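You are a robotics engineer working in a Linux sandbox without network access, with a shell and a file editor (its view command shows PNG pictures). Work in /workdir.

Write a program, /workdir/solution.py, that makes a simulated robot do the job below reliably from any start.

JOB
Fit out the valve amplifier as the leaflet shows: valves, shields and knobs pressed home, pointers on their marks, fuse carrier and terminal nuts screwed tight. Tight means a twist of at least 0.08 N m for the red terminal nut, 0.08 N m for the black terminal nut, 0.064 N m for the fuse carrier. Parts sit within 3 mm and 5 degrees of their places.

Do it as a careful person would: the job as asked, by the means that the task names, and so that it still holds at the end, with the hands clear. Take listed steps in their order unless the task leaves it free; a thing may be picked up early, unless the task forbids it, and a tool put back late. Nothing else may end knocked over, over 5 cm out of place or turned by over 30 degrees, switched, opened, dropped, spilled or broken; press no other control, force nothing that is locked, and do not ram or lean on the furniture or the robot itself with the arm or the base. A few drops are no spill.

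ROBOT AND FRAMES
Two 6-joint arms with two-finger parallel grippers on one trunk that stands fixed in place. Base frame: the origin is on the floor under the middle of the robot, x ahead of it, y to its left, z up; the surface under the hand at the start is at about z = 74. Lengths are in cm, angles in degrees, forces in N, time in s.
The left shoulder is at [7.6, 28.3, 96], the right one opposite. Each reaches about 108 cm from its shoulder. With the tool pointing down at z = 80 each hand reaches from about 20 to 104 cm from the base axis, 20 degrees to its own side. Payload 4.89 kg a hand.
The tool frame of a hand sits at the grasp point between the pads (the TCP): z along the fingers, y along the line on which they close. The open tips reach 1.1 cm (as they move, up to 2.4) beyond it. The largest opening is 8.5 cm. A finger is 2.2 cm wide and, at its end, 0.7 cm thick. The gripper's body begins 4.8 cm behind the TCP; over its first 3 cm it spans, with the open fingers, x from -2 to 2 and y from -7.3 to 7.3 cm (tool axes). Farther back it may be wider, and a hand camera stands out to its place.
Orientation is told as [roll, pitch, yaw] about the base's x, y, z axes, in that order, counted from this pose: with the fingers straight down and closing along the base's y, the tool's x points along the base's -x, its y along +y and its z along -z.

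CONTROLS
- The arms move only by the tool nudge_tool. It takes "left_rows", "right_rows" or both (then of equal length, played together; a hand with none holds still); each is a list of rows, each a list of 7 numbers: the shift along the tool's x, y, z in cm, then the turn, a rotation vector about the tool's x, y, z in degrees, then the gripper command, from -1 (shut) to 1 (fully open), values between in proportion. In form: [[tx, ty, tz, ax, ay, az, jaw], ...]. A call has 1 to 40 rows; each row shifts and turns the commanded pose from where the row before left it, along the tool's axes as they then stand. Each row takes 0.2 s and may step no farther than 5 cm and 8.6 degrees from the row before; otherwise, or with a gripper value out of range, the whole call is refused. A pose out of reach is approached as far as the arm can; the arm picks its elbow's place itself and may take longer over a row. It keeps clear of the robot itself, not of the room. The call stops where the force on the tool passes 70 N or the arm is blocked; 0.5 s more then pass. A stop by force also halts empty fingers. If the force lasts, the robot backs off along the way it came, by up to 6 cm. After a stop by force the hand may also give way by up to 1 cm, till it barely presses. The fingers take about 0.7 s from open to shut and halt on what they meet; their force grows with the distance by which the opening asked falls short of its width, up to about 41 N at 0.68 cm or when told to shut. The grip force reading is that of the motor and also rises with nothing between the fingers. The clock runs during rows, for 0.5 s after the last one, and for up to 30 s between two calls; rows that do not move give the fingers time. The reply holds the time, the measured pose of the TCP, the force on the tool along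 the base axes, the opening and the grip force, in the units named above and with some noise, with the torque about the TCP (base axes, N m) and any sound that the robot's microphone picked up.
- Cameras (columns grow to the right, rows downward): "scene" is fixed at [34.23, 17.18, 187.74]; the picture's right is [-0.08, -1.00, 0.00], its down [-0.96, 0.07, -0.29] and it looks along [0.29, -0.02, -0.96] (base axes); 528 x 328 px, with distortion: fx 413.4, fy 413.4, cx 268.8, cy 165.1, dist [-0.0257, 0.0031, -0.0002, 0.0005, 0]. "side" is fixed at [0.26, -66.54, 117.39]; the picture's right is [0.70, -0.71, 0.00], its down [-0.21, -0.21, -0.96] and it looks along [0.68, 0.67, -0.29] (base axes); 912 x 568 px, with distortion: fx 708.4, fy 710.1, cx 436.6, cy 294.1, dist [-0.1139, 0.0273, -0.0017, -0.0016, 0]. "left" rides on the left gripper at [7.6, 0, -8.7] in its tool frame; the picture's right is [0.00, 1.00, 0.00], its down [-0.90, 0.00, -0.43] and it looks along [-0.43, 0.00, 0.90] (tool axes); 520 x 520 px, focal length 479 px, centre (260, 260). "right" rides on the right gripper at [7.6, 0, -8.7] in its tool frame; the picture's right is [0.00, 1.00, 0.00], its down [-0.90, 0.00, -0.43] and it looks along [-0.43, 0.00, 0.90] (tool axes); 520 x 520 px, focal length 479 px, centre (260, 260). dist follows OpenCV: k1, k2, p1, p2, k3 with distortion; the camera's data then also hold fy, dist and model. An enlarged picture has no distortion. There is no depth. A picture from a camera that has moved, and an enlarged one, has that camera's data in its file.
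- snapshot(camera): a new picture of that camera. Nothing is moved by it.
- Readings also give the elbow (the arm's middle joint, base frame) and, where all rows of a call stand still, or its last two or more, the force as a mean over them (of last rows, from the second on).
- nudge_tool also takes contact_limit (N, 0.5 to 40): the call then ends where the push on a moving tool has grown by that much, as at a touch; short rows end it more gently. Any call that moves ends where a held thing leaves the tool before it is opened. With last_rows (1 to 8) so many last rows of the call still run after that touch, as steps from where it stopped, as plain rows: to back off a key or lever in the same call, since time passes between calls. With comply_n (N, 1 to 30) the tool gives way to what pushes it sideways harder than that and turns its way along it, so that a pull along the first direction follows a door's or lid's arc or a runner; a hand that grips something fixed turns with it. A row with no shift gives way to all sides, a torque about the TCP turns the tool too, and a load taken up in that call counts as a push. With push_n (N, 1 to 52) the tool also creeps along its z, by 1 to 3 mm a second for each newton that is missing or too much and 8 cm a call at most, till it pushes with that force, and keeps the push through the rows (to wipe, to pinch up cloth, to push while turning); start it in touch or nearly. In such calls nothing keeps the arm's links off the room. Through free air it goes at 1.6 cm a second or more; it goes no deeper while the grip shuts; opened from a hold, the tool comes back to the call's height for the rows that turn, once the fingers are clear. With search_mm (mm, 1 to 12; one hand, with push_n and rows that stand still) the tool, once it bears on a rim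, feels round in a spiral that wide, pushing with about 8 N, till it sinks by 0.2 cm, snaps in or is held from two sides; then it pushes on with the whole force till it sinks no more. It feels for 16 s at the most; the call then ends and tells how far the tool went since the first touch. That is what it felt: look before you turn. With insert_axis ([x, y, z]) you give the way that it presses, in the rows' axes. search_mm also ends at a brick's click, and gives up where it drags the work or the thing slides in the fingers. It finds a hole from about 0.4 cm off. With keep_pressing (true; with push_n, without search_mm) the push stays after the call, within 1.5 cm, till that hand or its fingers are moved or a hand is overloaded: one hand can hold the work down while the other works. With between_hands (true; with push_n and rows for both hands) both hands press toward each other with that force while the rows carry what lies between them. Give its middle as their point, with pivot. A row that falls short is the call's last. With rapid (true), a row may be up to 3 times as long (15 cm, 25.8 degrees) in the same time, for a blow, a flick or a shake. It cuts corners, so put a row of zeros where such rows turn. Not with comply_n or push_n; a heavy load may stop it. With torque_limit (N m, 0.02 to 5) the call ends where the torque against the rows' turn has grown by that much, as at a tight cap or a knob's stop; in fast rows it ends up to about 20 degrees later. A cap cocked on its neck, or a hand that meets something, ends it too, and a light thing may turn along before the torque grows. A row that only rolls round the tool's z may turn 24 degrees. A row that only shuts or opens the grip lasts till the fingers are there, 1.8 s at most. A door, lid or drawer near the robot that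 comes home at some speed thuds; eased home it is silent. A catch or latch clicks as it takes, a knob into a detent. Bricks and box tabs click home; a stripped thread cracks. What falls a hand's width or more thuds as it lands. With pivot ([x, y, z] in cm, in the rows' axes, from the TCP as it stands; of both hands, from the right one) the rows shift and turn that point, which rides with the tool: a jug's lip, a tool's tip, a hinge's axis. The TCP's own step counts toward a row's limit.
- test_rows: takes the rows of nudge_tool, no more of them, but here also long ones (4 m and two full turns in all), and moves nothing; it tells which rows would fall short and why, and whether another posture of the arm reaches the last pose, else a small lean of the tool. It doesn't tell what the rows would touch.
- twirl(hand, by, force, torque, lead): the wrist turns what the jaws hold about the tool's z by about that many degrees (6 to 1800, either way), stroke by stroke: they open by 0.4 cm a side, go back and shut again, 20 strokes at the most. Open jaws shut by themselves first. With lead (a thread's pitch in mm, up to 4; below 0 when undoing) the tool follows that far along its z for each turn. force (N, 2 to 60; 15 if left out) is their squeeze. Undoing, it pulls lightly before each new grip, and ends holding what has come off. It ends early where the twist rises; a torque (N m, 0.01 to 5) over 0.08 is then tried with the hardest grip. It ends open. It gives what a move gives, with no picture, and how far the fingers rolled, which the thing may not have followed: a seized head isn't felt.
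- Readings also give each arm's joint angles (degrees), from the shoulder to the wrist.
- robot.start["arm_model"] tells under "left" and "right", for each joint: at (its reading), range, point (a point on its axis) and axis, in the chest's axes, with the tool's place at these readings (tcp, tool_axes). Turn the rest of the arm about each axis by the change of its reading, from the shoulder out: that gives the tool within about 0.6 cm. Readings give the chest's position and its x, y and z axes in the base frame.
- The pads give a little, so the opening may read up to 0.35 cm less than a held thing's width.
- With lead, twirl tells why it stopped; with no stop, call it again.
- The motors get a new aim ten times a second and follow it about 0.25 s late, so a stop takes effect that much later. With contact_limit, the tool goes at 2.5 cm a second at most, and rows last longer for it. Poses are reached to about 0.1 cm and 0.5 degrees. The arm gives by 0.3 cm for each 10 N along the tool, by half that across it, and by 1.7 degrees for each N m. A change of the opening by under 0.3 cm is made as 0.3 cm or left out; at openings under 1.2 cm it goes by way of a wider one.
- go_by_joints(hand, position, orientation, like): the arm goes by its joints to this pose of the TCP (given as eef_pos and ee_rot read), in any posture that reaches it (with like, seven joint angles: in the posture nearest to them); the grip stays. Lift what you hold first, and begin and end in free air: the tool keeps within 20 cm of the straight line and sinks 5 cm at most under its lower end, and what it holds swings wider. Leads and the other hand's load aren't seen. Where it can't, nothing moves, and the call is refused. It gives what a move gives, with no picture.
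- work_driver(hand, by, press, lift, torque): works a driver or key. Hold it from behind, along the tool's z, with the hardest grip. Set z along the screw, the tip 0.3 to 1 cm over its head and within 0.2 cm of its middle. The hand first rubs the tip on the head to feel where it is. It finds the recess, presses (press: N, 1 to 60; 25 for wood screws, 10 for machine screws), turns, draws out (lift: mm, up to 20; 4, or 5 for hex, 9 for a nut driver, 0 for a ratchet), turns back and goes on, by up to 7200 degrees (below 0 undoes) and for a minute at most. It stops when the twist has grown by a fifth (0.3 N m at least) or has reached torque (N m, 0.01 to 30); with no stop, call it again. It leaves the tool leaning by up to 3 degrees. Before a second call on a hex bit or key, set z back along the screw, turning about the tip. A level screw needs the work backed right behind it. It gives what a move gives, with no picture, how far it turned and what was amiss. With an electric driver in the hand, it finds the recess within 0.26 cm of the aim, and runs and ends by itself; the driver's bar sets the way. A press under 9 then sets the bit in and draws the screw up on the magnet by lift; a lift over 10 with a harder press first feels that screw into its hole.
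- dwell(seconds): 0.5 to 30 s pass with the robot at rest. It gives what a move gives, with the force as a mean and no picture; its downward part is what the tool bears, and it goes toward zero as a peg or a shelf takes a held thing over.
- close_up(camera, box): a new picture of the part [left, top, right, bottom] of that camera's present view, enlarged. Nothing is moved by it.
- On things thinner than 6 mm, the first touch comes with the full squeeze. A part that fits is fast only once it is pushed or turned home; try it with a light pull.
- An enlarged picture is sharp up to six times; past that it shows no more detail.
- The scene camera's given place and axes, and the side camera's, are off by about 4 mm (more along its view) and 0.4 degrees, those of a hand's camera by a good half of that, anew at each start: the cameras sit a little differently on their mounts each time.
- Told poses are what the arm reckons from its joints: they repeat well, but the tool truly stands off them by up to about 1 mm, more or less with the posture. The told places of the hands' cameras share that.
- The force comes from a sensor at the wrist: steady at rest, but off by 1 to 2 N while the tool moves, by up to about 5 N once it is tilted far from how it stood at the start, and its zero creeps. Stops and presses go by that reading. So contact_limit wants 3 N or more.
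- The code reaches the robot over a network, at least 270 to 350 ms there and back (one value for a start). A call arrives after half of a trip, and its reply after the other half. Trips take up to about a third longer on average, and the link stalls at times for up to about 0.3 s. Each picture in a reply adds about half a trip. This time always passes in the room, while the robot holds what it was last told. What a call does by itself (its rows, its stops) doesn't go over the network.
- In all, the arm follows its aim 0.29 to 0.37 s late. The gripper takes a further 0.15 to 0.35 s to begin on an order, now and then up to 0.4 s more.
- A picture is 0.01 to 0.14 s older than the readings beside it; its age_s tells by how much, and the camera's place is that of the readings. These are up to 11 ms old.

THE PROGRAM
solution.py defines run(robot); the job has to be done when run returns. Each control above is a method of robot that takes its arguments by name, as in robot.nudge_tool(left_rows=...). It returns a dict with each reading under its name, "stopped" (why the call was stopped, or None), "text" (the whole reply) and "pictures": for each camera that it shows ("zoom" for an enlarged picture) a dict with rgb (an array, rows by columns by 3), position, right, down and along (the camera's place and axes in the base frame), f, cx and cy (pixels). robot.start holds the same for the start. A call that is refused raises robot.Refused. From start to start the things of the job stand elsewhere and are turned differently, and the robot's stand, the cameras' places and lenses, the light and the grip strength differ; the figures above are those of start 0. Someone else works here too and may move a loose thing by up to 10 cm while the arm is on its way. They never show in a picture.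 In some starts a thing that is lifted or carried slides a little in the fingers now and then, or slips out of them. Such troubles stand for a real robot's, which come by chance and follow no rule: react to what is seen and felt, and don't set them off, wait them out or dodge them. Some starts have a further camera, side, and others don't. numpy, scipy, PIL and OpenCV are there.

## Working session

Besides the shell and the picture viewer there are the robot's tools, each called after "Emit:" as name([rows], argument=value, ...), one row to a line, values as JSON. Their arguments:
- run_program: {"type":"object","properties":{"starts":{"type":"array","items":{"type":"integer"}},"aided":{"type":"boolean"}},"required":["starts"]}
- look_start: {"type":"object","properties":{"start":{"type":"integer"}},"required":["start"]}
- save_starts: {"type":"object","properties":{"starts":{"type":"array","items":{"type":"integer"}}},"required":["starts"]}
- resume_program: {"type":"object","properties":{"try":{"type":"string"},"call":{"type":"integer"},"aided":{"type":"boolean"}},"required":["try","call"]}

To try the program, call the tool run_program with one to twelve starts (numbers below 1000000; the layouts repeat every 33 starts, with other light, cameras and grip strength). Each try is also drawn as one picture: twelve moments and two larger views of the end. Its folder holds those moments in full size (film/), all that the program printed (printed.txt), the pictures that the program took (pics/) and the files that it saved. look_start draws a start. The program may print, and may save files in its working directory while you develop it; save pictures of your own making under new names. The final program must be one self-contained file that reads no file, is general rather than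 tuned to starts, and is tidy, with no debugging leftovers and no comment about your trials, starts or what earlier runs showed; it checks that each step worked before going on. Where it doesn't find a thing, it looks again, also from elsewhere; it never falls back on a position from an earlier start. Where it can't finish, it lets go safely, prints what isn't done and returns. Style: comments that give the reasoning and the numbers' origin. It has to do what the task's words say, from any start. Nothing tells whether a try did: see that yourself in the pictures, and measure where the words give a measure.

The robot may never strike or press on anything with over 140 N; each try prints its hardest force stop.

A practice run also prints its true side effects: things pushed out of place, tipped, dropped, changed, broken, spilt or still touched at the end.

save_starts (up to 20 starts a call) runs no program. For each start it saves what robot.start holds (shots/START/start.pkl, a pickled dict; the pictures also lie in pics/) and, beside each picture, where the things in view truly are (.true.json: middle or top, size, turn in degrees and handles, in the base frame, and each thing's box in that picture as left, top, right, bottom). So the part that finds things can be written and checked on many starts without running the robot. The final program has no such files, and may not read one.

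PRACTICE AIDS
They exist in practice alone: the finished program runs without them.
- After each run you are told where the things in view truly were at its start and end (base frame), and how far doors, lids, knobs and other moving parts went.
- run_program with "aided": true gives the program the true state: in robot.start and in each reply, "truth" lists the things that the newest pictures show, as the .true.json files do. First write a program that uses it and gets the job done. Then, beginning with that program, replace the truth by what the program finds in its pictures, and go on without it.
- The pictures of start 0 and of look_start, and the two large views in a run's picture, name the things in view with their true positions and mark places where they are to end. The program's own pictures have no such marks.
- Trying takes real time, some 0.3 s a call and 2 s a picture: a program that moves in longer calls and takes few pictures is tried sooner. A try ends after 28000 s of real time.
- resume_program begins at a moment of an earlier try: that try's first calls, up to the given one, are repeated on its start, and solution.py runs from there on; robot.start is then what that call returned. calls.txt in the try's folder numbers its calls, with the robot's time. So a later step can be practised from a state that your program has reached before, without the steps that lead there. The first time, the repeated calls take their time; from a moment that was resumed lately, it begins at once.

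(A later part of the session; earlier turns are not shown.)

```bash
cd /workdir; cat src/40_bench.py src/50_views.py src/55_colours.py
```

```text
# ----------------------------------------------------------------------------
# The bench
# ----------------------------------------------------------------------------

# The table, the board with its racks and the chassis start in the same places towards
# each other. They are given in the bench frame: its origin is on the table under
# the middle of the chassis, and x runs from the front of the chassis to its rear.
# The sizes are measured in the hand cameras' pictures.
TABLE_HEIGHT = 74.0
MAT, DECK = 0.8, 6.0
TABLE = ((-48, 36), (-61.5, 61.5), (-5, 0))
BOARD = ((-20.5, 12.5), (-41, 41), (0, MAT))
GREEN_MAT = ((-20, 12), (-40.5, 40.5), (0, MAT + 0.01))
RACKS = [((3.5, 8.5), (20, 40), (MAT, 2.2)), ((3.5, 8.5), (-35, -22), (MAT, 2.2)),
         ((-5.8, -2.2), (23.5, 36), (MAT, 3.0)), ((-5.8, -2.2), (-27.5, -22.5), (MAT, 3.0))]
# The holes in the racks: x, y, the height of the rim, and the radius.
RACK_HOLES = np.array([(6, y, 2.2, 1.07) for y in (23, 30, 37, -25, -32)]
                      + [(-4, 33.5, 3.0, 0.65), (-4, -25, 3.0, 0.65), (-4, 25.5, 3.0, 0.35)])
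CHASSIS = ((-10, 10), (-17, 17), (MAT, DECK))
CREAM_DECK = ((-9.8, 9.8), (-15.5, 15.5), (MAT, DECK + 0.01))
TRANSFORMERS = [((3.3, 9.3), (-1.4, 6), (DECK, 12.2)), ((3.3, 9.3), (7.5, 15), (DECK, 12.2))]

# The seats on the chassis: what each is and where it stands.
Seat = namedtuple("Seat", "name shape x y")
RED_POST = Seat("red post", POST, 6.8, -7.0)
BLACK_POST = Seat("black post", POST, 6.8, -13.0)
HOLDER = Seat("fuse holder", FUSE_HOLDER, -6.8, 14.2)
SHAFTS = [Seat(name + " shaft", SHAFT, -6.6, y)
          for name, y in (("volume", -13.2), ("treble", -7.8), ("bass", -2.4))]
PREAMPS = [Seat(name + " preamp socket", SMALL_SOCKET, -6.8, y)
           for name, y in (("left", 8.8), ("right", 3.4))]
RECTIFIER_SOCKET = Seat("rectifier socket", POWER_SOCKET, -0.8, 13.0)
POWERS = [Seat(f"power socket {k + 1}", POWER_SOCKET, -0.8, y)
          for k, y in enumerate((6.2, 0.2, -5.8, -11.8))]
SEATS = [RED_POST, BLACK_POST, HOLDER, RECTIFIER_SOCKET] + SHAFTS + PREAMPS + POWERS

# The leaflet's steps. For each kind of part: the heights of its foot over the deck
# where it first meets its seat and where it is home. For a threaded one also how far
# the thread draws it down, and the twist to give it: half as much again as the job
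# asks for, since the wrist's reading is off by about 0.02 N m.
Step = namedtuple("Step", "shape seats rim home thread torque", defaults=[0, None])
STEPS = [Step(RED_NUT, [RED_POST], 2.2, 0.8, 0.65, 0.12),
         Step(BLACK_NUT, [BLACK_POST], 2.2, 0.8, 0.65, 0.12),
         Step(FUSE_CARRIER, [HOLDER], 2.2, 0.2, 0.3, 0.096),
         Step(KNOB, SHAFTS, 1.6, 0.3),
         Step(SMALL_VALVE, PREAMPS, 0.9, 0.2),
         Step(SHIELD, PREAMPS, 5.6, 0.05),
         Step(RECTIFIER, [RECTIFIER_SOCKET], 1.2, 0.1),
         Step(POWER_VALVE, POWERS, 1.2, 0.1)]
THREAD_PITCH = 1.0  # in mm
# The job allows 0.3 cm and 5 degrees; the rest is left for the error of measuring.
HOME_TOLERANCE, POINTER_TOLERANCE, LEAN_TOLERANCE = 0.25, 3.5, 3.0
KIT = [step.shape for step in STEPS for _ in step.seats]

# The leaflet is a card stand behind the chassis, whose place varies. Its frame is
# at the middle of the front foot; the printed face leans back over a base sheet.
LEAFLET_HALF_WIDTH, LEAFLET_DEPTH, LEAFLET_SLANT, LEAFLET_LEAN = 20.8, 17.5, 30.5, 27.0

# The robot's shoulder beam and column, in the base frame.
TRUNK = box(IDENTITY, (-20, 14), (-50, 50), (0, 100))


def within(xy, extent, margin=0.0):
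    (x0, x1), (y0, y1), _ = extent
    x, y = xy[..., 0], xy[..., 1]
    return (x > x0 - margin) & (x < x1 + margin) & (y > y0 - margin) & (y < y1 + margin)


def ground_height(xy):
    """The height of what a thing would rest on, in the bench frame."""
    height = np.zeros(xy.shape[:-1])
    for extent in [BOARD, *RACKS, CHASSIS, *TRANSFORMERS]:
        height = np.where(within(xy, extent), extent[2][1], height)
    return height


def level_frame(x, y, z, yaw):
    p = np.stack(np.broadcast_arrays(x, y, z), -1).astype(float)
    return Pose(p, turn(np.asarray(yaw, float)[..., None] * UP))


def leaflet_face(frame):
    """The frame of the printed face: z runs up along it."""
    return Pose(frame.p, frame.R @ turn(LEAFLET_LEAN * Y))


class Bench:
    """Where the fixed things stand, and what is known of the loose ones."""

    def __init__(self, frame=None):
        self.frame = frame
        self.dragged = IDENTITY  # how far the chassis, which stands loose, has shifted since
        self.leaflet = None
        self.cloths = []
        self.parts = []

    @property
    def chassis(self):
        return compose(self.frame, self.dragged)

    def drag_chassis(self, by):
        """Notes a shift of the chassis, along its own axes, with all that is on it."""
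        back = inverse(self.chassis)
        self.dragged = compose(self.dragged, by)
        for part in self.parts:
            if part.seat:
                part.pose = compose(compose(self.chassis, back), part.pose)

    def at(self, x, y, z):
        return self.frame.p + np.stack(np.broadcast_arrays(x, y, z), -1) @ self.frame.R.T

    def local(self, points):
        return (points - self.frame.p) @ self.frame.R

    def foot_of(self, seat):
        return self.chassis.p + self.chassis.R @ (seat.x, seat.y, DECK)

    def home(self, step, seat):
        """The pose of a part that is home. A knob's mark is straight behind its shaft."""
        return Pose(self.foot_of(seat) + step.home * UP, self.chassis.R)

    def pointer_error(self, part):
        """How far a knob must turn, seen from above, to point at its mark."""
        if part.shape is not KNOB:
            return 0.0
        return wrap(bearing(self.chassis.R[:, 0]) - bearing(part.pose.R[:, 0]))

    def misfit(self, part, step):
        """What looks wrong about a part on its seat, or None. Till it is fast, it may well stand high."""
        if abs(self.pointer_error(part)) > POINTER_TOLERANCE:
            return "points beside its mark"
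        if angle(part.axis, UP) > LEAN_TOLERANCE:
            return "leans"
        if part.fast and part.pose.p[2] > self.home(step, part.seat).p[2] + HOME_TOLERANCE:
            return "stands too high"
        return None

    def flaw(self, part, step):
        """What is still wrong with a part on its seat, or None."""
        if part.fast:
            return self.misfit(part, step)
        return "is not tight" if step.thread else "has not snapped in"

    def on_seat(self, step, seat):
        return next((a for a in self.parts if a.shape is step.shape and a.seat is seat), None)

    def loose(self, shape=None):
        return [a for a in self.parts if a.seat is None and shape in (None, a.shape)]

    def missing(self):
        """The shapes of the parts whose places are not known."""
        shapes = list(KIT)
        for part in self.parts:
            shapes.remove(part.shape)
        return shapes

    def furniture(self):
        solids = [box(frame, *extent, material) for frame, material, extents in (
            (self.frame, "wood", [TABLE, BOARD, *RACKS]), (self.frame, "mat", [GREEN_MAT]),
            (self.chassis, None, [CHASSIS, *TRANSFORMERS]), (self.chassis, "deck", [CREAM_DECK]))
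            for extent in extents]
        if self.leaflet is None:
            # Not measured yet: allow for wherever it may stand behind the chassis.
            foot, half_width = Pose(self.at(12.5, 0, 0), self.frame.R), LEAFLET_HALF_WIDTH + 8
        else:
            foot, half_width = self.leaflet, LEAFLET_HALF_WIDTH + 0.3
        width = (-half_width, half_width)
        return solids + [box(leaflet_face(foot), (-0.3, 3), width, (-1, LEAFLET_SLANT + 0.5)),
                         box(foot, (0, LEAFLET_DEPTH + 0.5), width, (0, 0.2))]

    def obstacles(self, but=()):
        """Everything solid on the bench, but for some seats and parts."""
        solids = self.furniture() + [TRUNK]
        for seat in SEATS:
            if seat not in but:
                solids += [cylinder(self.chassis, seat.x, seat.y, a.r0, (DECK + a.s0, DECK + a.s1))
                           for a in seat.shape.sections]
        for part in self.parts:
            if part not in but:
                solids += part.solids()
        return solids
# ----------------------------------------------------------------------------
# Pictures
# ----------------------------------------------------------------------------

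RANDOM = np.random.default_rng(0)
GROUNDS = [None, "wood", "mat", "deck"]


class View:
    """A picture and its camera. Colours are kept as logarithms, so that light,
    shade and the camera's colour cast only add to them."""

    def __init__(self, picture, source, mount=IDENTITY):
        self.source, self.blockers = source, []
        self.f = picture["f"]
        self.centre = np.array([picture["cx"], picture["cy"]]) - 0.5
        rgb = np.asarray(picture["rgb"], np.float32)
        if "dist" in picture:
            lens = np.array([[self.f, 0, self.centre[0]], [0, picture["fy"], self.centre[1]], [0, 0, 1]])
            ideal = lens.copy()
            ideal[1, 1] = self.f
            rgb = cv2.undistort(rgb, lens, np.array(picture["dist"], float), None, ideal)
        self.size = np.array(rgb.shape[1::-1])
        # The offset keeps the grain of near-black pixels from counting as contrast.
        self.colour = np.log(cv2.GaussianBlur(rgb, (0, 0), 0.9) + 10)
        axes = np.array([picture["right"], picture["down"], picture["along"]], float).T
        self.told = Pose(np.array(picture["position"], float), Rotation.from_matrix(axes).as_matrix())
        self.camera = compose(self.told, mount)
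        # For a hand's camera: the tool's pose by the camera's data, and by the arm's reading.
        self.tool = self.reading = compose(self.told, inverse(CAMERA))

    def aim(self, pose):
        """A pose seen in the picture, as the arm's readings would tell it."""
        return compose(compose(self.reading, inverse(self.tool)), pose)

    def project(self, points):
        """Pixels, and depths along the camera's axis."""
        q = (points - self.camera.p) @ self.camera.R
        depth = np.maximum(q[..., 2], 0.1)
        return self.centre + q[..., :2] * (self.f / depth)[..., None], depth

    def frames(self, pixels, margin=2):
        return (np.abs(pixels - (self.size - 1) / 2) < (self.size - 1) / 2 - margin).all(-1)

    def expect(self, solids):
        """Works out, for every other pixel, how far off the first of these solids
        (or of the robot's own parts) is, and what it is made of."""
        u, v = np.meshgrid(*(np.arange(0, a, 2) for a in self.size))
        rays = np.dstack([(np.dstack([u, v]) - self.centre) / self.f, np.ones(u.shape)]) @ self.camera.R.T
        self.depth = np.full(u.shape, np.inf)
        self.ground = np.zeros(u.shape, int)
        for solid in self.blockers + solids:
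            pixels, depth = self.project(solid.corners())
            if depth.max() > 0.1:
                (u0, v0), (u1, v1) = np.clip([pixels.min(0) / 2, pixels.max(0) / 2 + 2], 0, 999).astype(int)
                part = np.s_[v0:v1, u0:u1] if depth.min() > 0.1 else np.s_[:, :]
                entry = solid.entry(self.camera.p, rays[part])
                self.ground[part][entry < self.depth[part]] = GROUNDS.index(solid.material)
                self.depth[part] = np.minimum(self.depth[part], entry)

    def shows(self, points):
        """Which points are in the picture and not behind what is expected there."""
        pixels, depth = self.project(points)
        u, v = np.moveaxis(np.clip(pixels / 2 + 0.5, 0, self.size // 2 - 1).astype(int), -1, 0)
        return self.frames(pixels) & (depth < self.depth[v, u] + 0.6)

    def across(self, pixels, tangents):
        """The unit normals, in the picture, of edges with these tangents."""
        t = tangents @ self.camera.R
        along = t[..., :2] - (pixels - self.centre) * (t[..., 2:] / self.f)
        return unit(np.stack([along[..., 1], -along[..., 0]], -1))


def sample(image, pixels):
    """The image at these pixels, interpolated."""
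    count, width = pixels[..., 0].size, 1024
    flat = np.zeros((count + width - count % width, 2), np.float32)
    flat[:count] = pixels.reshape(-1, 2)
    values = cv2.remap(image, flat.reshape(-1, width, 2), None, cv2.INTER_LINEAR,
                       borderMode=cv2.BORDER_REPLICATE)
    return values.reshape(len(flat), -1)[:count].reshape(pixels.shape[:-1] + image.shape[2:])


def climb(score, guesses, spread, rounds=6, tries=40):
    """Improves each guess by random steps that shrink; gives guesses and scores."""
    rows = np.arange(len(guesses))
    for k in range(rounds):
        steps = RANDOM.standard_normal((len(guesses), tries, guesses.shape[1]))
        steps[:, 0] = 0
        trials = guesses[:, None] + steps * np.array(spread) * 0.7 ** k
        scores = score(trials.reshape(-1, guesses.shape[1])).reshape(-1, tries)
        guesses, best = trials[rows, scores.argmax(1)], scores.max(1)
    return guesses, best


def grid(*ranges):
    return np.array(list(itertools.product(*ranges)), float)


def crispness(view, points, tangents, width):
    """For each point, from 0 to 1: is there an edge within `width` cm of it?"""
    pixels, depth = view.project(points)
    step = view.across(pixels, tangents) * np.maximum(width * view.f / depth, 1.2)[..., None]
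    contrast = length(sample(view.colour, pixels + step) - sample(view.colour, pixels - step))
    return contrast / (contrast + 0.2)


Edges = namedtuple("Edges", "points normals offsets strengths pixel")


def find_edges(view, points, tangents, reach):
    """Looks up to `reach` cm to either side of each expected edge for the real
    one. Gives for each the direction in which it looked, how far along that the
    edge lies, its contrast (0 where there is none) and the size of a pixel."""
    pixels, depth = view.project(points)
    normals = view.across(pixels, tangents)
    pixel = depth / view.f
    span = max(reach / np.median(pixel), 2.5)
    steps = np.arange(-np.ceil(span) - 2, np.ceil(span) + 2.1)
    line = pixels[:, None] + steps[:, None] * normals[:, None]
    # Two lines side by side: their mean has less grain, and their difference
    # tells an edge that runs the wrong way.
    aside = 1.2 * np.stack([normals[:, 1], -normals[:, 0]], -1)[:, None]
    one, other = sample(view.colour, line + aside), sample(view.colour, line - aside)
    both = one + other
    contrast = length(both[:, 2:] - both[:, :-2]) / 4
    askew = length(one - other)[:, 1:-1] / 2.4
    before, here, after = contrast[:, :-2], contrast[:, 1:-1], contrast[:, 2:]
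    is_edge = (here > before) & (here >= after) & (askew[:, 1:-1] < 0.7 * here)
    steps = steps[2:-2]
    merit = is_edge * np.sqrt(here) * np.exp(-0.7 * (steps / span) ** 2)
    best = np.arange(len(points)), merit.argmax(1)
    before, here, after = before[best], here[best], after[best]
    offsets = steps[best[1]] + 0.5 * (after - before) / np.maximum(2 * here - before - after, 1e-6)
    found = is_edge[best] & view.frames(pixels, 4)
    ahead = -dot(normals, pixels - view.centre)[:, None] / view.f
    return Edges(points, np.hstack([normals, ahead]) @ view.camera.R.T,
                 np.where(found, offsets * pixel, 0), np.where(found, here, 0), pixel)


def support(found, tolerance=0.045):
    """The share of the expected edges that are there: clear, and within about a
    pixel plus the tolerance."""
    if not found:
        return 0.0
    offsets, strengths, pixel = (np.concatenate([e[k] for e in found]) for k in (2, 3, 4))
    return float(np.mean(strengths / (strengths + 0.03) * np.exp(-offsets ** 2 / (pixel ** 2 + tolerance ** 2) / 2)))


def slopes(edges, about):
    """How each edge moves with a shift (cm) and a turn (radians) about a point."""
    return np.hstack([edges.normals, np.cross(edges.points - about, edges.normals)])


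def moved(pose, twist, about):
    R = turn(np.degrees(twist[3:]))
    return Pose(about + R @ (pose.p - about) + twist[:3], R @ pose.R)


def robust_step(jacobian, edges, tolerance, drift, leeway):
    """The change of the unknowns that brings the model's edges onto the found
    ones. Edges that stay more than `tolerance` off hardly count. The unknowns
    have drifted so far from what was expected, and have this much leeway."""
    offsets, strengths, pixel = (np.concatenate([e[k] for e in edges]) for k in (2, 3, 4))
    # A clear edge is good to about a pixel, since neighbouring samples err alike.
    trust = (strengths / (strengths + 0.03)) ** 2 / (pixel ** 2 + 0.02 ** 2)
    prior = 1 / np.asarray(leeway, float) ** 2
    step = np.zeros(len(prior))
    for scale in (2.0, 1.4, 1.0, 1.0):
        left = (offsets - jacobian @ step) / (scale * np.maximum(tolerance, pixel))
        weighted = jacobian.T * (trust / (1 + left ** 2) ** 2)
        step = np.linalg.solve(weighted @ jacobian + np.diag(prior), weighted @ offsets - prior * drift)
    return step
# ----------------------------------------------------------------------------
# Colours
# ----------------------------------------------------------------------------

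# Brightness, warmth (red over blue) and greenness, all as logarithms, measured in
# the hand cameras' pictures with their cast taken out. Shade only lowers the first.
GROUND_HUES = np.array([(0, 0, 0), (0, 0.44, 0.03), (-0.57, -0.02, 0.17), (0.08, 0.19, 0)])
# Warmth and greenness of each material, and how far each scatters.
CHROMAS = {"wood": (0.44, 0.03, 0.08, 0.035), "mat": (-0.02, 0.17, 0.06, 0.04),
           "mat's edge": (0.21, 0.1, 0.09, 0.035), "deck": (0.19, 0, 0.05, 0.025),
           "grey": (0.03, -0.035, 0.1, 0.04), "red": (1.06, -0.46, 0.25, 0.1),
           "brown": (0.72, -0.18, 0.17, 0.06)}


def hues(view):
    r, g, b = np.moveaxis(cv2.GaussianBlur(view.colour, (0, 0), 0.8)[::2, ::2], -1, 0)
    return np.dstack([(r + g + b) / 3, r - b, g - (r + b) / 2])


def colour_cast(views):
    """What one camera and the light add to all hues, from the bench's known colours."""
    return np.median(np.vstack([(hues(view) - GROUND_HUES[view.ground])[view.ground > 0][::7]
                                for view in views]), 0)


def classify(view, cast):
    """Gives the view its tints: how much each pixel looks like each of TINTS. A last
    channel tells where that means anything, which is in front of a known ground."""
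    light, warmth, greenness = np.moveaxis(hues(view) - cast, -1, 0)
    odds = {name: np.exp(-((warmth - w) / dw) ** 2 / 2 - ((greenness - g) / dg) ** 2 / 2)
            for name, (w, g, dw, dg) in CHROMAS.items()}
    odds["deck"] *= view.ground == GROUNDS.index("deck")
    odds["strange"] = np.full(light.shape, np.exp(-4.5 ** 2 / 2))
    total = sum(odds.values())
    tints = {name: a / total for name, a in odds.items()}
    tints["dark"] = tints["grey"] * np.clip(0.7 - (light + 0.3) / 0.6, 0.3, 1)
    tints["steel"] = tints["grey"] * np.clip((light + 0.9) / 0.5, 0.1, 1)
    # Glass mirrors what is round it, so an anode may be no more than darker than the ground.
    darker = np.clip((GROUND_HUES[view.ground, 0] - light - 0.25) / 0.4, 0, 0.8)
    tints["dim"] = np.maximum(tints["dark"], darker * (1 - tints["strange"]))
    known = view.ground > 0
    view.tints = np.dstack([tints[name] * known for name in TINTS] + [known]).astype(np.float32)


def tints_at(views, points):
    """The mean tints at these points over the views that show them; the last
    channel is the number of those views."""
    total = np.zeros(points.shape[:-1] + (len(TINTS) + 1,))
    for view in views:
        shown = view.shows(points)
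        if shown.any():
            total[shown] += sample(view.tints, view.project(points[shown])[0] / 2)
    total[..., :-1] /= total[..., -1:] + 0.1
    return total
```

```bash
cd /workdir; cat src/60_finding.py src/65_parts.py
```

```text
# ----------------------------------------------------------------------------
# Finding the bench
# ----------------------------------------------------------------------------

def find_board(views):
    """The bench frame to about a centimetre, from the green mat's outline: the
    mat is green but for the chassis and racks, and the table round it is not.
    Gives the frame and a score from 0 to 1."""
    xy = grid(np.arange(-25, 18, 2.1), np.arange(-46, 47, 2.7))
    marks = np.column_stack([xy, ground_height(xy)])
    green = within(xy, GREEN_MAT) & (marks[:, 2] == MAT)
    weights = np.where(green, 1 / green.sum(), -1 / (~green).sum())
    greenness = []
    for view in views:
        r, g, b = np.moveaxis(view.colour, -1, 0)
        greenness.append(np.clip((np.minimum(g - r, g - b) + 0.03) / 0.12, 0, 1))

    def score(guesses):
        x, y, yaw = guesses.T
        points = place(level_frame(x, y, TABLE_HEIGHT, yaw), marks)
        seen = []
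        for view, image in zip(views, greenness):
            pixels = view.project(points)[0]
            seen.append(sample(image, pixels) * view.frames(pixels))
        return np.max(seen, 0) @ weights

    guesses = grid(np.arange(50, 106, 5), np.arange(-40, 41, 5), np.arange(-36, 37, 12))
    guesses = guesses[np.argsort(-score(guesses))[:6]]
    guesses, scores = climb(score, guesses, (2.5, 2.5, 5), rounds=9)
    x, y, yaw = guesses[scores.argmax()]
    return level_frame(x, y, TABLE_HEIGHT, yaw), scores.max()


def find_sockets(bench, views):
    """Corrects the bench frame to a few millimetres by the sockets' dark holes in
    their white rings. Gives the mean contrast between the two."""
    sockets = POWERS + PREAMPS
    circle = heading(middles(8) * 360)
    marks = np.array([[a.x, a.y, DECK + a.shape.length] + share * a.shape.radius * circle
                      for share in (0.25, 0.78) for a in sockets]).reshape(-1, 3)
    for view in views:
        view.expect(bench.furniture())
    shown = [view.shows(place(bench.frame, marks)).reshape(2, -1).all(0) for view in views]

    def score(guesses):
        x, y, yaw = guesses.T
        points = place(level_frame(x, y, TABLE_HEIGHT, yaw), marks)
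        total = 0
        for view, seen in zip(views, shown):
            hole, ring = np.split(sample(view.colour[..., 1], view.project(points)[0]), 2, -1)
            total = total + np.clip(ring - hole, -0.5, 0.7) @ seen
        return total / max(np.sum(shown), 40)

    steps = np.arange(-2.8, 2.9, 0.4)
    guesses = [*bench.frame.p[:2], bearing(bench.frame.R[:, 0])] + grid(steps, steps, (-2, 0, 2))
    guesses, scores = climb(score, guesses[np.argsort(-score(guesses))[:2]], (0.3, 0.3, 1))
    x, y, yaw = guesses[scores.argmax()]
    bench.frame = level_frame(x, y, TABLE_HEIGHT, yaw)
    return scores.max()


def straight_edge(start, end, spacing):
    """Points along a line, and their tangents."""
    start, end = np.array(start, float), np.array(end, float)
    shares = middles(max(3, round(length(end - start) / spacing)))[:, None]
    return start + shares * (end - start), np.tile(unit(end - start), (len(shares), 1))


def board_lines():
    """The outlines of the mat and of the racks' tops, in the bench frame."""
    lines = []
    for (x0, x1), (y0, y1), (_, z) in [GREEN_MAT, *RACKS]:
        corners = [(x0, y0, z), (x1, y0, z), (x1, y1, z), (x0, y1, z)]
        lines += [straight_edge(corners[k - 1], corners[k], 1.5) for k in range(4)]
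    return map(np.concatenate, zip(*lines))


def bench_outlines(bench, view, seats, with_board=False):
    """The edges of these seats that the view should show: points and tangents."""
    outlines = [seat.shape.edges(bench.foot_of(seat), bench.frame.R[:, 2], view.camera.p)
                for seat in seats]
    if with_board:
        points, tangents = board_lines()
        outlines.append((place(bench.frame, points), tangents @ bench.frame.R.T, points[:, 2] > 0))
    points, tangents, seen = map(np.concatenate, zip(*outlines))
    seen &= view.shows(points)
    return points[seen], tangents[seen]


def coarse_shift(view, points, tangents, reach):
    """The shift of the camera across its view that lays the edges best on the picture's."""
    steps = np.linspace(-reach, reach, 15)
    shifts = grid(steps, steps, [0]) @ view.camera.R.T
    return shifts[crispness(view, points - shifts[:, None], tangents, reach / 8).sum(-1).argmax()]


def calibrate(bench, views):
    """Fits the bench frame and the mounts of the hands' cameras together to the
    bench's edges. Seen from several sides they can't stand in for each other.
    Gives the mounts."""
    # The leeways are the data sheet's: the bench, each mount, each posture's own error.
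    leeway = [2, 2, 0.3, 1e-4, 1e-4, 0.05] + 2 * ([0.2] * 3 + [0.004] * 3) + [0.05] * 3 * len(views)
    drift = np.zeros(len(leeway))
    for k, view in enumerate(views):
        view.expect(bench.furniture())
        points, tangents = bench_outlines(bench, view, SEATS)
        if len(points) > 100:
            drift[18 + 3 * k:21 + 3 * k] = coarse_shift(view, points, tangents, 1.1)
    # The board's edges run in close pairs, so they join in only once the fit is near.
    for reach, with_board in ((0.25, False), (0.3, False), (0.25, False), (0.25, True),
                              (0.15, True), (0.1, True), (0.1, True)):
        mounts = {hand: moved(IDENTITY, drift[6 * k + 6:6 * k + 12], np.zeros(3))
                  for k, hand in enumerate(HANDS)}
        found, jacobian = [], []
        for k, view in enumerate(views):
            own, mount = slice(18 + 3 * k, 21 + 3 * k), 6 + 6 * HANDS.index(view.source)
            view.camera = shifted(compose(view.told, mounts[view.source]), drift[own])
            points, tangents = bench_outlines(bench, view, SEATS, with_board)
            if len(points) > (10 if with_board else 100):
                found.append(find_edges(view, points, tangents, reach))
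                block = np.zeros((len(points), len(leeway)))
                block[:, :6] = slopes(found[-1], bench.frame.p)
                block[:, mount:mount + 6] = -slopes(found[-1], view.camera.p) @ np.kron(np.eye(2), view.camera.R)
                block[:, own] = -found[-1].normals
                jacobian.append(block)
        if not found:
            raise Trouble("the chassis is in none of the hands' pictures")
        step = robust_step(np.vstack(jacobian), found, 0.5 * reach, drift, leeway)
        bench.frame = moved(bench.frame, step[:6], bench.frame.p)
        drift += step
    return mounts, support(found)


def find_drag(bench, view):
    """The shift of the chassis that lays its seats best on the picture's edges, and their
    support. It is sought within 3 cm, which is half the distance between like seats."""
    points, tangents = bench_outlines(bench, view, SEATS)
    points, tangents = place(inverse(bench.chassis), points), tangents @ bench.chassis.R

    def outline(guesses):
        x, y, yaw = guesses.T
        frame = compose(bench.chassis, level_frame(x, y, 0, yaw))
        return place(frame, points), tangents @ np.swapaxes(frame.R, -1, -2)

    def score(guesses, width=0.08):
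        return crispness(view, *outline(guesses), width).mean(-1)

    steps = np.arange(-3, 3.1, 0.3)
    guesses = grid(steps, steps, np.arange(-9, 10, 1.5))
    guesses = guesses[np.argsort(-np.concatenate([score(a, 0.2) for a in np.split(guesses, 21)]))[:12]]
    guesses, scores = climb(score, guesses, (0.2, 0.2, 1), rounds=8)
    x, y, yaw = best = guesses[scores.argmax()]
    return level_frame(x, y, 0, yaw), support([find_edges(view, *outline(best), 0.12)])


def find_leaflet(bench, views):
    """The leaflet's frame, from its base sheet's outline: bare wood shows just outside
    it in some view, and in none just inside. The views must expect no leaflet."""
    def outline(grow):
        w = LEAFLET_HALF_WIDTH + grow
        corners = [(LEAFLET_DEPTH - 4, w, 0), (-grow, w, 0), (-grow, -w, 0), (LEAFLET_DEPTH - 4, -w, 0)]
        return np.vstack([a + middles(10)[:, None] * np.subtract(b, a) for a, b in zip(corners, corners[1:])])

    marks = np.array([outline(grow) for grow in (0.3, 1.2, -0.3, -1.2)]).reshape(-1, 3)
    cells = grid(np.arange(8, 34, 0.25), np.arange(-36, 36, 0.25), [0])
    wood = np.max([tints_at([view], bench.at(*cells.T))[:, TINTS.index("wood")] for view in views], 0)
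    wood = wood.reshape(104, -1).astype(np.float32)

    def score(guesses):
        x, y, yaw = guesses.T
        points = place(level_frame(x, y, 0, yaw), marks)
        outside, inside = np.split(sample(wood, (points - cells[0])[..., 1::-1] / 0.25), 2, -1)
        return (outside - inside).mean(-1)

    guesses = grid(np.arange(12, 20), np.arange(-9, 10), np.arange(-9, 10, 3))
    guesses, scores = climb(score, guesses[np.argsort(-score(guesses))[:3]], (0.5, 0.5, 1.5))
    x, y, yaw = guesses[scores.argmax()]
    return compose(bench.frame, level_frame(x, y, 0, yaw)), scores.max()


def find_cloths(bench, views):
    """Heaps of whatever else lies on the table: the space that has a strange colour
    in all views, and slopes no more steeply than a crumpled cloth does."""
    ranges = [np.arange(*TABLE[0]), np.arange(*TABLE[1]), np.arange(0.5, 18)]
    cells = grid(*ranges).reshape(*map(len, ranges), 3)
    low = tints_at(views, bench.at(*np.moveaxis(cells[:, :, 1], -1, 0)))[..., TINTS.index("strange")]
    patches, count = ndimage.label(ndimage.binary_opening(low > 0.5, np.ones((2, 2))))
    heaps = []
    for k in range(1, count + 1):
        patch = ndimage.binary_fill_holes(patches == k)
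        if patch.sum() > 20:
            filled = patch[..., None] & (ranges[2] < 1.5 + 1.6 * ndimage.distance_transform_edt(patch)[..., None])
            tints = tints_at(views, bench.at(*cells[filled].T))
            filled[filled] = (tints[:, TINTS.index("strange")] > 0.5) | (tints[:, -1] < 0.5)
            near = ndimage.find_objects(ndimage.binary_dilation(patch, iterations=8).astype(int))[0]
            heaps.append(Heap(bench.frame, cells[near][0, 0, 0], filled[near]))
    return heaps
# ----------------------------------------------------------------------------
# Finding the parts
# ----------------------------------------------------------------------------

LEAST_MERIT, CLOSE_MERIT, SURE_MERIT = 0.25, 0.33, 0.45


def part_edges(part, views, reach):
    found = []
    for view in views:
        points, tangents, seen = part.shape.edges(part.pose.p, part.axis, view.camera.p)
        seen = seen & view.shows(points)
        if seen.sum() > 5:
            found.append(find_edges(view, points[seen], tangents[seen], reach))
    return found


def fitted(part, views, leeway, axes=np.eye(3), reaches=(0.4, 0.3, 0.2, 0.12), pivot=0.5):
    """The part moved onto its edges in the views, and their support. It has so much leeway
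    along these axes (cm) and about them (radians), at this share of its length."""
    basis, drift = np.kron(np.eye(2), axes), np.zeros(6)
    for reach in reaches:
        found, about = part_edges(part, views, reach), part.pose.p + pivot * (part.top - part.pose.p)
        if not found:
            return part, 0.0
        jacobian = np.vstack([slopes(edges, about) for edges in found]) @ basis
        step = robust_step(jacobian, found, reach / 2, drift, leeway)
        drift += step
        part = replace(part, pose=moved(part.pose, basis @ step, about))
    return part, support(part_edges(part, views, 0.12))


def poses_of(shape, guesses):
    """Poses from rows of: the middle, and the axis at any length."""
    axes = unit(guesses[:, 3:])
    return Pose(guesses[:, :3] - axes * shape.length / 2, axes_about(axes))


def float_height(bench, shape, poses):
    """How far a part so placed is above the ground."""
    s = np.linspace(0, shape.length, 9)
    axis = poses.R[..., 2]
    points = bench.local(poses.p[:, None] + s[:, None] * axis[:, None])
    radii = np.array([shape.radius_at(a) for a in s]) * length(axis[:, None, :2])
    in_hole = (length(points[:, :1, :2] - RACK_HOLES[:, :2]) < 0.4).any(-1) & (axis[:, 2] > 0.97)
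    return (points[..., 2] - radii - ground_height(points)).min(-1) + in_hole * shape.sections[0].s1


def likeness(bench, shape, poses, views):
    """How well the tints agree with a part so placed, 1 at best, less for floating or sinking."""
    tints = tints_at(views, place(poses, shape.inside))
    agree = np.take_along_axis(tints, shape.inside_tints[None, :, None], -1)[..., 0].mean(-1)
    return agree - 0.3 * np.maximum(np.abs(float_height(bench, shape, poses)) - 0.15, 0)


def outline_score(shape, poses, views, width):
    """The share of a part's edges that have an edge of the pictures within `width`."""
    total, count = 0, 3
    for view in views:
        points, tangents, seen = (a[:, ::2] for a in shape.edges(poses.p, poses.R[..., 2], view.camera.p))
        seen = seen & view.shows(points)
        total = total + (crispness(view, points, tangents, width) * seen).sum(-1)
        count = count + seen.sum(-1)
    return total / count


def thinned(points, spacing):
    """The numbers of those points that keep this far from all earlier ones."""
    left, kept = np.arange(len(points)), []
    while len(left):
        kept.append(left[0])
        left = left[length(points[left] - points[left[0]]) > spacing]
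    return np.array(kept, int)


def spots(bench, views, around=None, radius=np.inf):
    """Points just above the ground where the tints say that something is."""
    xy = grid(np.arange(*TABLE[0], 0.4), np.arange(*TABLE[1], 0.4))
    xy = xy[(length(xy[:, None] - RACK_HOLES[:, :2]) > RACK_HOLES[:, 3] + 0.5).all(-1)]
    points = bench.at(*xy.T, ground_height(xy) + 1.1)
    if around is not None:
        points = points[length((points - around)[:, :2]) < radius]
    tints = tints_at(views, points)
    strength = np.maximum(tints[:, [TINTS.index(a) for a in ("grey", "red", "brown")]].sum(-1),
                          0.7 * tints[:, TINTS.index("dim")])
    points = points[np.argsort(-strength)[:min((strength > 0.3).sum(), 5000)]]
    return points[thinned(points, 0.7)]


def resting_guesses(bench, shape, places):
    """For each place, the ways in which a shape can stand there or lie across it."""
    axes = np.vstack([UP, -UP, heading(middles(24) * 360)])
    guesses = np.dstack(np.broadcast_arrays(*places.T[..., None], *axes.T)).reshape(-1, 6)
    guesses[:, 2] -= float_height(bench, shape, poses_of(shape, guesses))
    return guesses.reshape(len(places), len(axes), 6)


def nearest_views(views, point, count):
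    """The views that show the point in most detail."""
    return sorted((view for view in views if view.shows(point)),
                  key=lambda view: length(view.camera.p - point) / view.f)[:count]


def best_fit(bench, shape, guesses, views):
    """The best fit that these guesses lead to, as (merit, part). The best guess that
    stands, the best on its head and a few that lie each get their chance."""
    def score(rows):
        poses = poses_of(shape, rows)
        return outline_score(shape, poses, views, 0.15) + likeness(bench, shape, poses, views)

    guesses = guesses[np.argsort(-score(guesses))]
    lying = guesses[np.abs(guesses[:, 5]) < 0.5]
    guesses = np.vstack([guesses[guesses[:, 5] > 0.5][:1], guesses[guesses[:, 5] < -0.5][:1],
                         lying[thinned(lying[:, 3:], 0.45)[:4]]])
    lies = np.abs(guesses[:, None, 5:]) < 0.5
    spread = np.where(lies, [0.25, 0.25, 0.1, 0.12, 0.12, 0.01 * shape.length], [0.25, 0.25, 0.05, 0, 0, 0])
    guesses, scores = climb(score, guesses, spread, rounds=4, tries=20)
    fits = [fitted(Part(shape, Pose(*pose)), views, [0.5] * 3 + [0.3] * 3, reaches=(0.3, 0.2, 0.12))
            for pose in zip(*poses_of(shape, guesses[scores > scores.max() - 0.3]))]
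    return max(((merit(bench, part, views, edges), part) for part, edges in fits), key=lambda a: a[0])


def candidates(bench, shape, views, places, count):
    """The shape fitted at the places whose tints suit it best, as (merit, part)."""
    guesses = resting_guesses(bench, shape, places)
    scores = likeness(bench, shape, poses_of(shape, guesses.reshape(-1, 6)), views).reshape(len(places), -1)
    rankings = [(np.s_[:], scores.max(1), count)]
    if shape.large:
        # A standing valve shows little of its tints from above, so its outline counts too.
        standing = np.where(scores[:, 0] > 0.3, scores[:, 0], 0)
        if standing.any():
            poses = poses_of(shape, guesses[standing > 0, 0])
            standing[standing > 0] += 3 * outline_score(shape, poses, views, 0.35)
        rankings.append((np.s_[:1], standing, 4))
    found = []
    for ways, ranking, count in rankings:
        order = np.argsort(-ranking)
        for k in order[thinned(places[order], 0.8 + shape.radius)[:count]]:
            if ranking[k] > 0.3:
                near = (length(places - places[k]) < 1.3)[:, None] & (scores[:, ways] > scores[k, ways].max() - 0.5)
                found.append(best_fit(bench, shape, guesses[:, ways][near], nearest_views(views, places[k], 4)))
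    return found


def in_racks(bench, shape, views):
    """The shape fitted in each rack hole that is made for it, as (merit, part)."""
    plug, found = shape.sections[0], []
    for x, y, z, radius in RACK_HOLES:
        part = Part(shape, Pose(bench.at(x, y, z - plug.s1), bench.frame.R))
        if 0 < radius - plug.r0 < 0.2 and plug.s1 < shape.length - 1.2:
            near = nearest_views(views, part.middle, 4)
            part, edges = fitted(part, near, [0.1] * 3 + [0.03] * 3, reaches=(0.25, 0.15))
            found.append((merit(bench, part, near, edges), part))
    return found


def merit(bench, part, views, edges):
    """How sure it is that the part is there. The edges count most."""
    return edges * (0.4 + 0.6 * max(likeness(bench, part.shape, stack([part.pose]), views)[0], 0))


def overlap(part, solids):
    core = np.linspace(part.pose.p, part.top, 12)[1:-1]
    return min(clearance(solids, *part.spheres()), clearance(solids, core, 0.25)) < -0.45


def find_parts(bench, views, wanted, around=None, radius=np.inf):
    """Looks for these shapes wherever no known part lies. Large shapes come first,
    since a small one can pass for a piece of them. Of each size the sure finds come
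    first, which leaves fewer places to try for the rest."""
    wanted, found = list(wanted), []
    places = spots(bench, views, around, radius)
    for large, least in itertools.product((True, False), (SURE_MERIT, LEAST_MERIT)):
        taken = [solid for part in bench.parts + found for solid in part.solids()]
        places = places[clearance(taken, places[:, None], 0) > 0.2]
        options = []
        for shape in dict.fromkeys(a for a in wanted if a.large == large):
            options += in_racks(bench, shape, views)
            if len(places):
                options += candidates(bench, shape, views, places, 4 + 2 * wanted.count(shape))
        for score, part in sorted(options, key=lambda a: -a[0]):
            if score > least and part.shape in wanted and not overlap(part, taken):
                wanted.remove(part.shape)
                found.append(part)
                taken += part.solids()
    return found


def top_views(part, views):
    """The views that show the part's top face at a slant of 20 degrees or more."""
    return [view for view in views if view.shows(part.top) and angle(view.camera.p - part.top, part.axis) < 70]


def read_pointer(knob, views):
    """The knob with its x along its pointer, a bright bar on its top, and how
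    clearly that shows, from 0 to 1."""
    rolls = knob.pose.R @ turn(np.arange(0, 360, 4)[:, None] * UP)
    marks = grid(np.linspace(0.25, 1.05, 6), (0, -0.25, 0.25), [POINTER_HEIGHT])
    contrast = 0
    for view in views:
        pixels = view.project(place(Pose(knob.pose.p, rolls), marks))[0]
        light = sample(view.colour, pixels).mean(-1).reshape(len(rolls), -1, 3)
        contrast = contrast + np.clip((light[..., 0] - light[..., 1:].max(-1)) / 0.4, 0, 1).mean(-1) / len(views)
    R = rolls[contrast.argmax()]
    # The bar's long edges give its direction. Its offset is left free, so that a
    # small error in the knob's place does not pass for a turn.
    marks = grid(np.linspace(0.25, 1.15, 16), (-POINTER_HALF_WIDTH, POINTER_HALF_WIDTH), [POINTER_HEIGHT])
    for _ in range(3):
        turns = []
        for view in views:
            points = place(Pose(knob.pose.p, R), marks)
            edges = find_edges(view, points, np.tile(R[:, 0], (len(marks), 1)), 0.09)
            terms = np.column_stack([marks[:, 0], marks[:, 1] > 0, marks[:, 1] < 0])
            jacobian = dot(edges.normals, R[:, 1])[:, None] * terms
            turns.append(robust_step(jacobian, [edges], 0.03, np.zeros(3), [1, 0.3, 0.3])[0])
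        R = R @ turn(np.degrees(np.mean(turns)) * UP)
    return replace(knob, pose=Pose(knob.pose.p, R)), contrast.max()


def top_mark(part, views):
    """How clearly what marks a knob's or a shield's top shows there; a half if it can't be seen."""
    views = top_views(part, views)
    if not views or part.shape not in (KNOB, SHIELD):
        return 0.5
    if part.shape is KNOB:
        return read_pointer(part, views)[1]
    rim = heading(middles(24) * 360) @ part.pose.R.T
    return support([find_edges(view, part.top + SHIELD_HOLE * rim, np.cross(part.axis, rim), 0.15)
                    for view in views], 0.07)


def measured(bench, part, views):
    """The part as close views show it, and its merit. From afar a stubby part may
    have been taken to lie any way round, and a shield's ends look alike."""
    options = [fitted(part, views, [0.5] * 3 + [0.3] * 3)[0]]
    if not part.shape.large:
        guesses = resting_guesses(bench, part.shape, part.middle[None])[0]
        options.append(best_fit(bench, part.shape, guesses, views)[1])
    rated = []
    for guess in options + [a.flipped() for a in options]:
        guess, edges = fitted(guess, views, [0.3] * 3 + [0.2] * 3, reaches=(0.3, 0.2, 0.12))
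        score = merit(bench, guess, views, edges)
        rated.append((score + 0.5 * top_mark(guess, views), score, guess))
    _, score, part = max(rated, key=lambda a: a[0])
    if angle(part.axis, UP) < 4:
        # It stands on its foot, so it is as upright as the bench is level.
        part = replace(part, pose=swung(part.pose, UP, part.middle))
    if part.shape is KNOB and top_views(part, views):
        part = read_pointer(part, top_views(part, views))[0]
    return part, score


def way_up_is_clear(part, views):
    return part.shape not in (KNOB, SHIELD) or top_mark(part, views) > 0.58


def in_hand(held, views):
    """The held part, in the tool frame, as the views show it, and its edges' support. The first
    view is its own hand's. The pads keep it in their middle plane, but in that it may have slid,
    and turned about the grip. In one view its distance shows only by its size, which is too unsure
    (a nut is an octagon, 1.85 to 2 cm across): then it is taken to slide only along itself."""
    shape, tool, stereo = held.shape, views[0].tool, len(views) > 1
    own, sight = (np.column_stack([np.cross(Y, a), Y, a]) for a in (held.axis, unit((held.middle - CAMERA.p) * (X + UP))))
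    share = np.clip(dot(1.2 * UP - held.pose.p, held.axis) / shape.length, 0, 1)
    grip = held.pose.p + share * (held.top - held.pose.p)

    def posed(slides):
        turned = turn(slides[:, 2:] * Y)
        return compose(tool, compose(Pose(slides[:, :2] @ own.T[::2] + grip - turned @ grip, turned), held.pose))

    def score(slides):
        return outline_score(shape, posed(slides), views, 0.12) - 0.03 * length(slides * [1, 1, 0.1])

    steps = np.linspace(-1.5, 1.5, 11)
    slides = grid(steps if stereo else [0], steps, np.linspace(-24, 24, 9))
    slides, _ = climb(score, slides[np.argsort(-score(slides))[:4]], (0.15 * stereo, 0.15, 3), rounds=4, tries=20)
    # The part counts as where it was gripped, within a millimetre, unless another
    # place suits clearly better.
    part, edges = fitted(Part(shape, compose(tool, held.pose)), views,
                         [0.1, 0.08, 0.1 if stereo else 0.03, 0.01, 0.04, 0.01], tool.R @ sight, (0.2, 0.15, 0.1), share)
    to_beat = edges + 0.15
    for pose in zip(*posed(slides)):
        other, its_edges = fitted(Part(shape, Pose(*pose)), views,
                                  [0.3 if stereo else 0.03, 0.08, 0.3, 0.01, 0.15, 0.01], tool.R @ own, (0.2, 0.15, 0.1), share)
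        if its_edges > to_beat:
            part, edges, to_beat = other, its_edges, its_edges
    if shape is KNOB:
        part = read_pointer(part, views[:1])[0]
    return Part(shape, compose(inverse(tool), part.pose)), edges


def bareness(bench, part, seat, views):
    """How clearly those edges show that a part on this seat would hide."""
    found = []
    for view in views:
        under = [Part(seat.shape, Pose(bench.foot_of(seat), bench.chassis.R))]
        under += [a for a in bench.parts if a.seat is seat and a.shape is not part.shape]
        points, tangents, seen = under[-1].shape.edges(under[-1].pose.p, UP, view.camera.p)
        seen &= view.shows(points) & hidden(part.solids(), view.camera.p, points + 0.1 * UP)
        if seen.sum() > 5:
            found.append(find_edges(view, points[seen], tangents[seen], 0.12))
    return support(found)


def seen_on_seat(bench, step, seat, views):
    """The step's part as the views show it on this seat, and its edges' support. From above
    its height shows poorly, so it counts as home unless another height suits clearly better."""
    home, shape = bench.home(step, seat), step.shape

    def posed(guesses):
        axes = unit(np.column_stack([np.radians(guesses[:, :2]), np.ones(len(guesses))]))
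        return Pose(home.p + guesses[:, 2:] * UP, axes_about(axes, home.R[:, 0]))

    # Only a tall part can lean by much: its foot has a little play in the seat.
    leans = np.arange(-6, 7, 1.5) if shape.length > 5 else [0]
    best, most = None, -1
    for height in np.arange(0, step.rim - step.home + 0.2, 0.25):
        guesses = posed(grid(leans, leans, [height]))
        guess = Part(shape, pick_out(guesses, outline_score(shape, guesses, views, 0.1).argmax()))
        part, edges = fitted(guess, views, [0.05, 0.05, 0.15 if height else 0.08, 0.03, 0.03, 0.01],
                             reaches=(0.2, 0.15, 0.1), pivot=0.1)
        if edges - 0.05 * (height > 0) > most:
            best, most = (part, edges), edges - 0.05 * (height > 0)
    part, edges = best
    if shape is KNOB and top_views(part, views):
        part = read_pointer(part, top_views(part, views))[0]
    return part, edges
```

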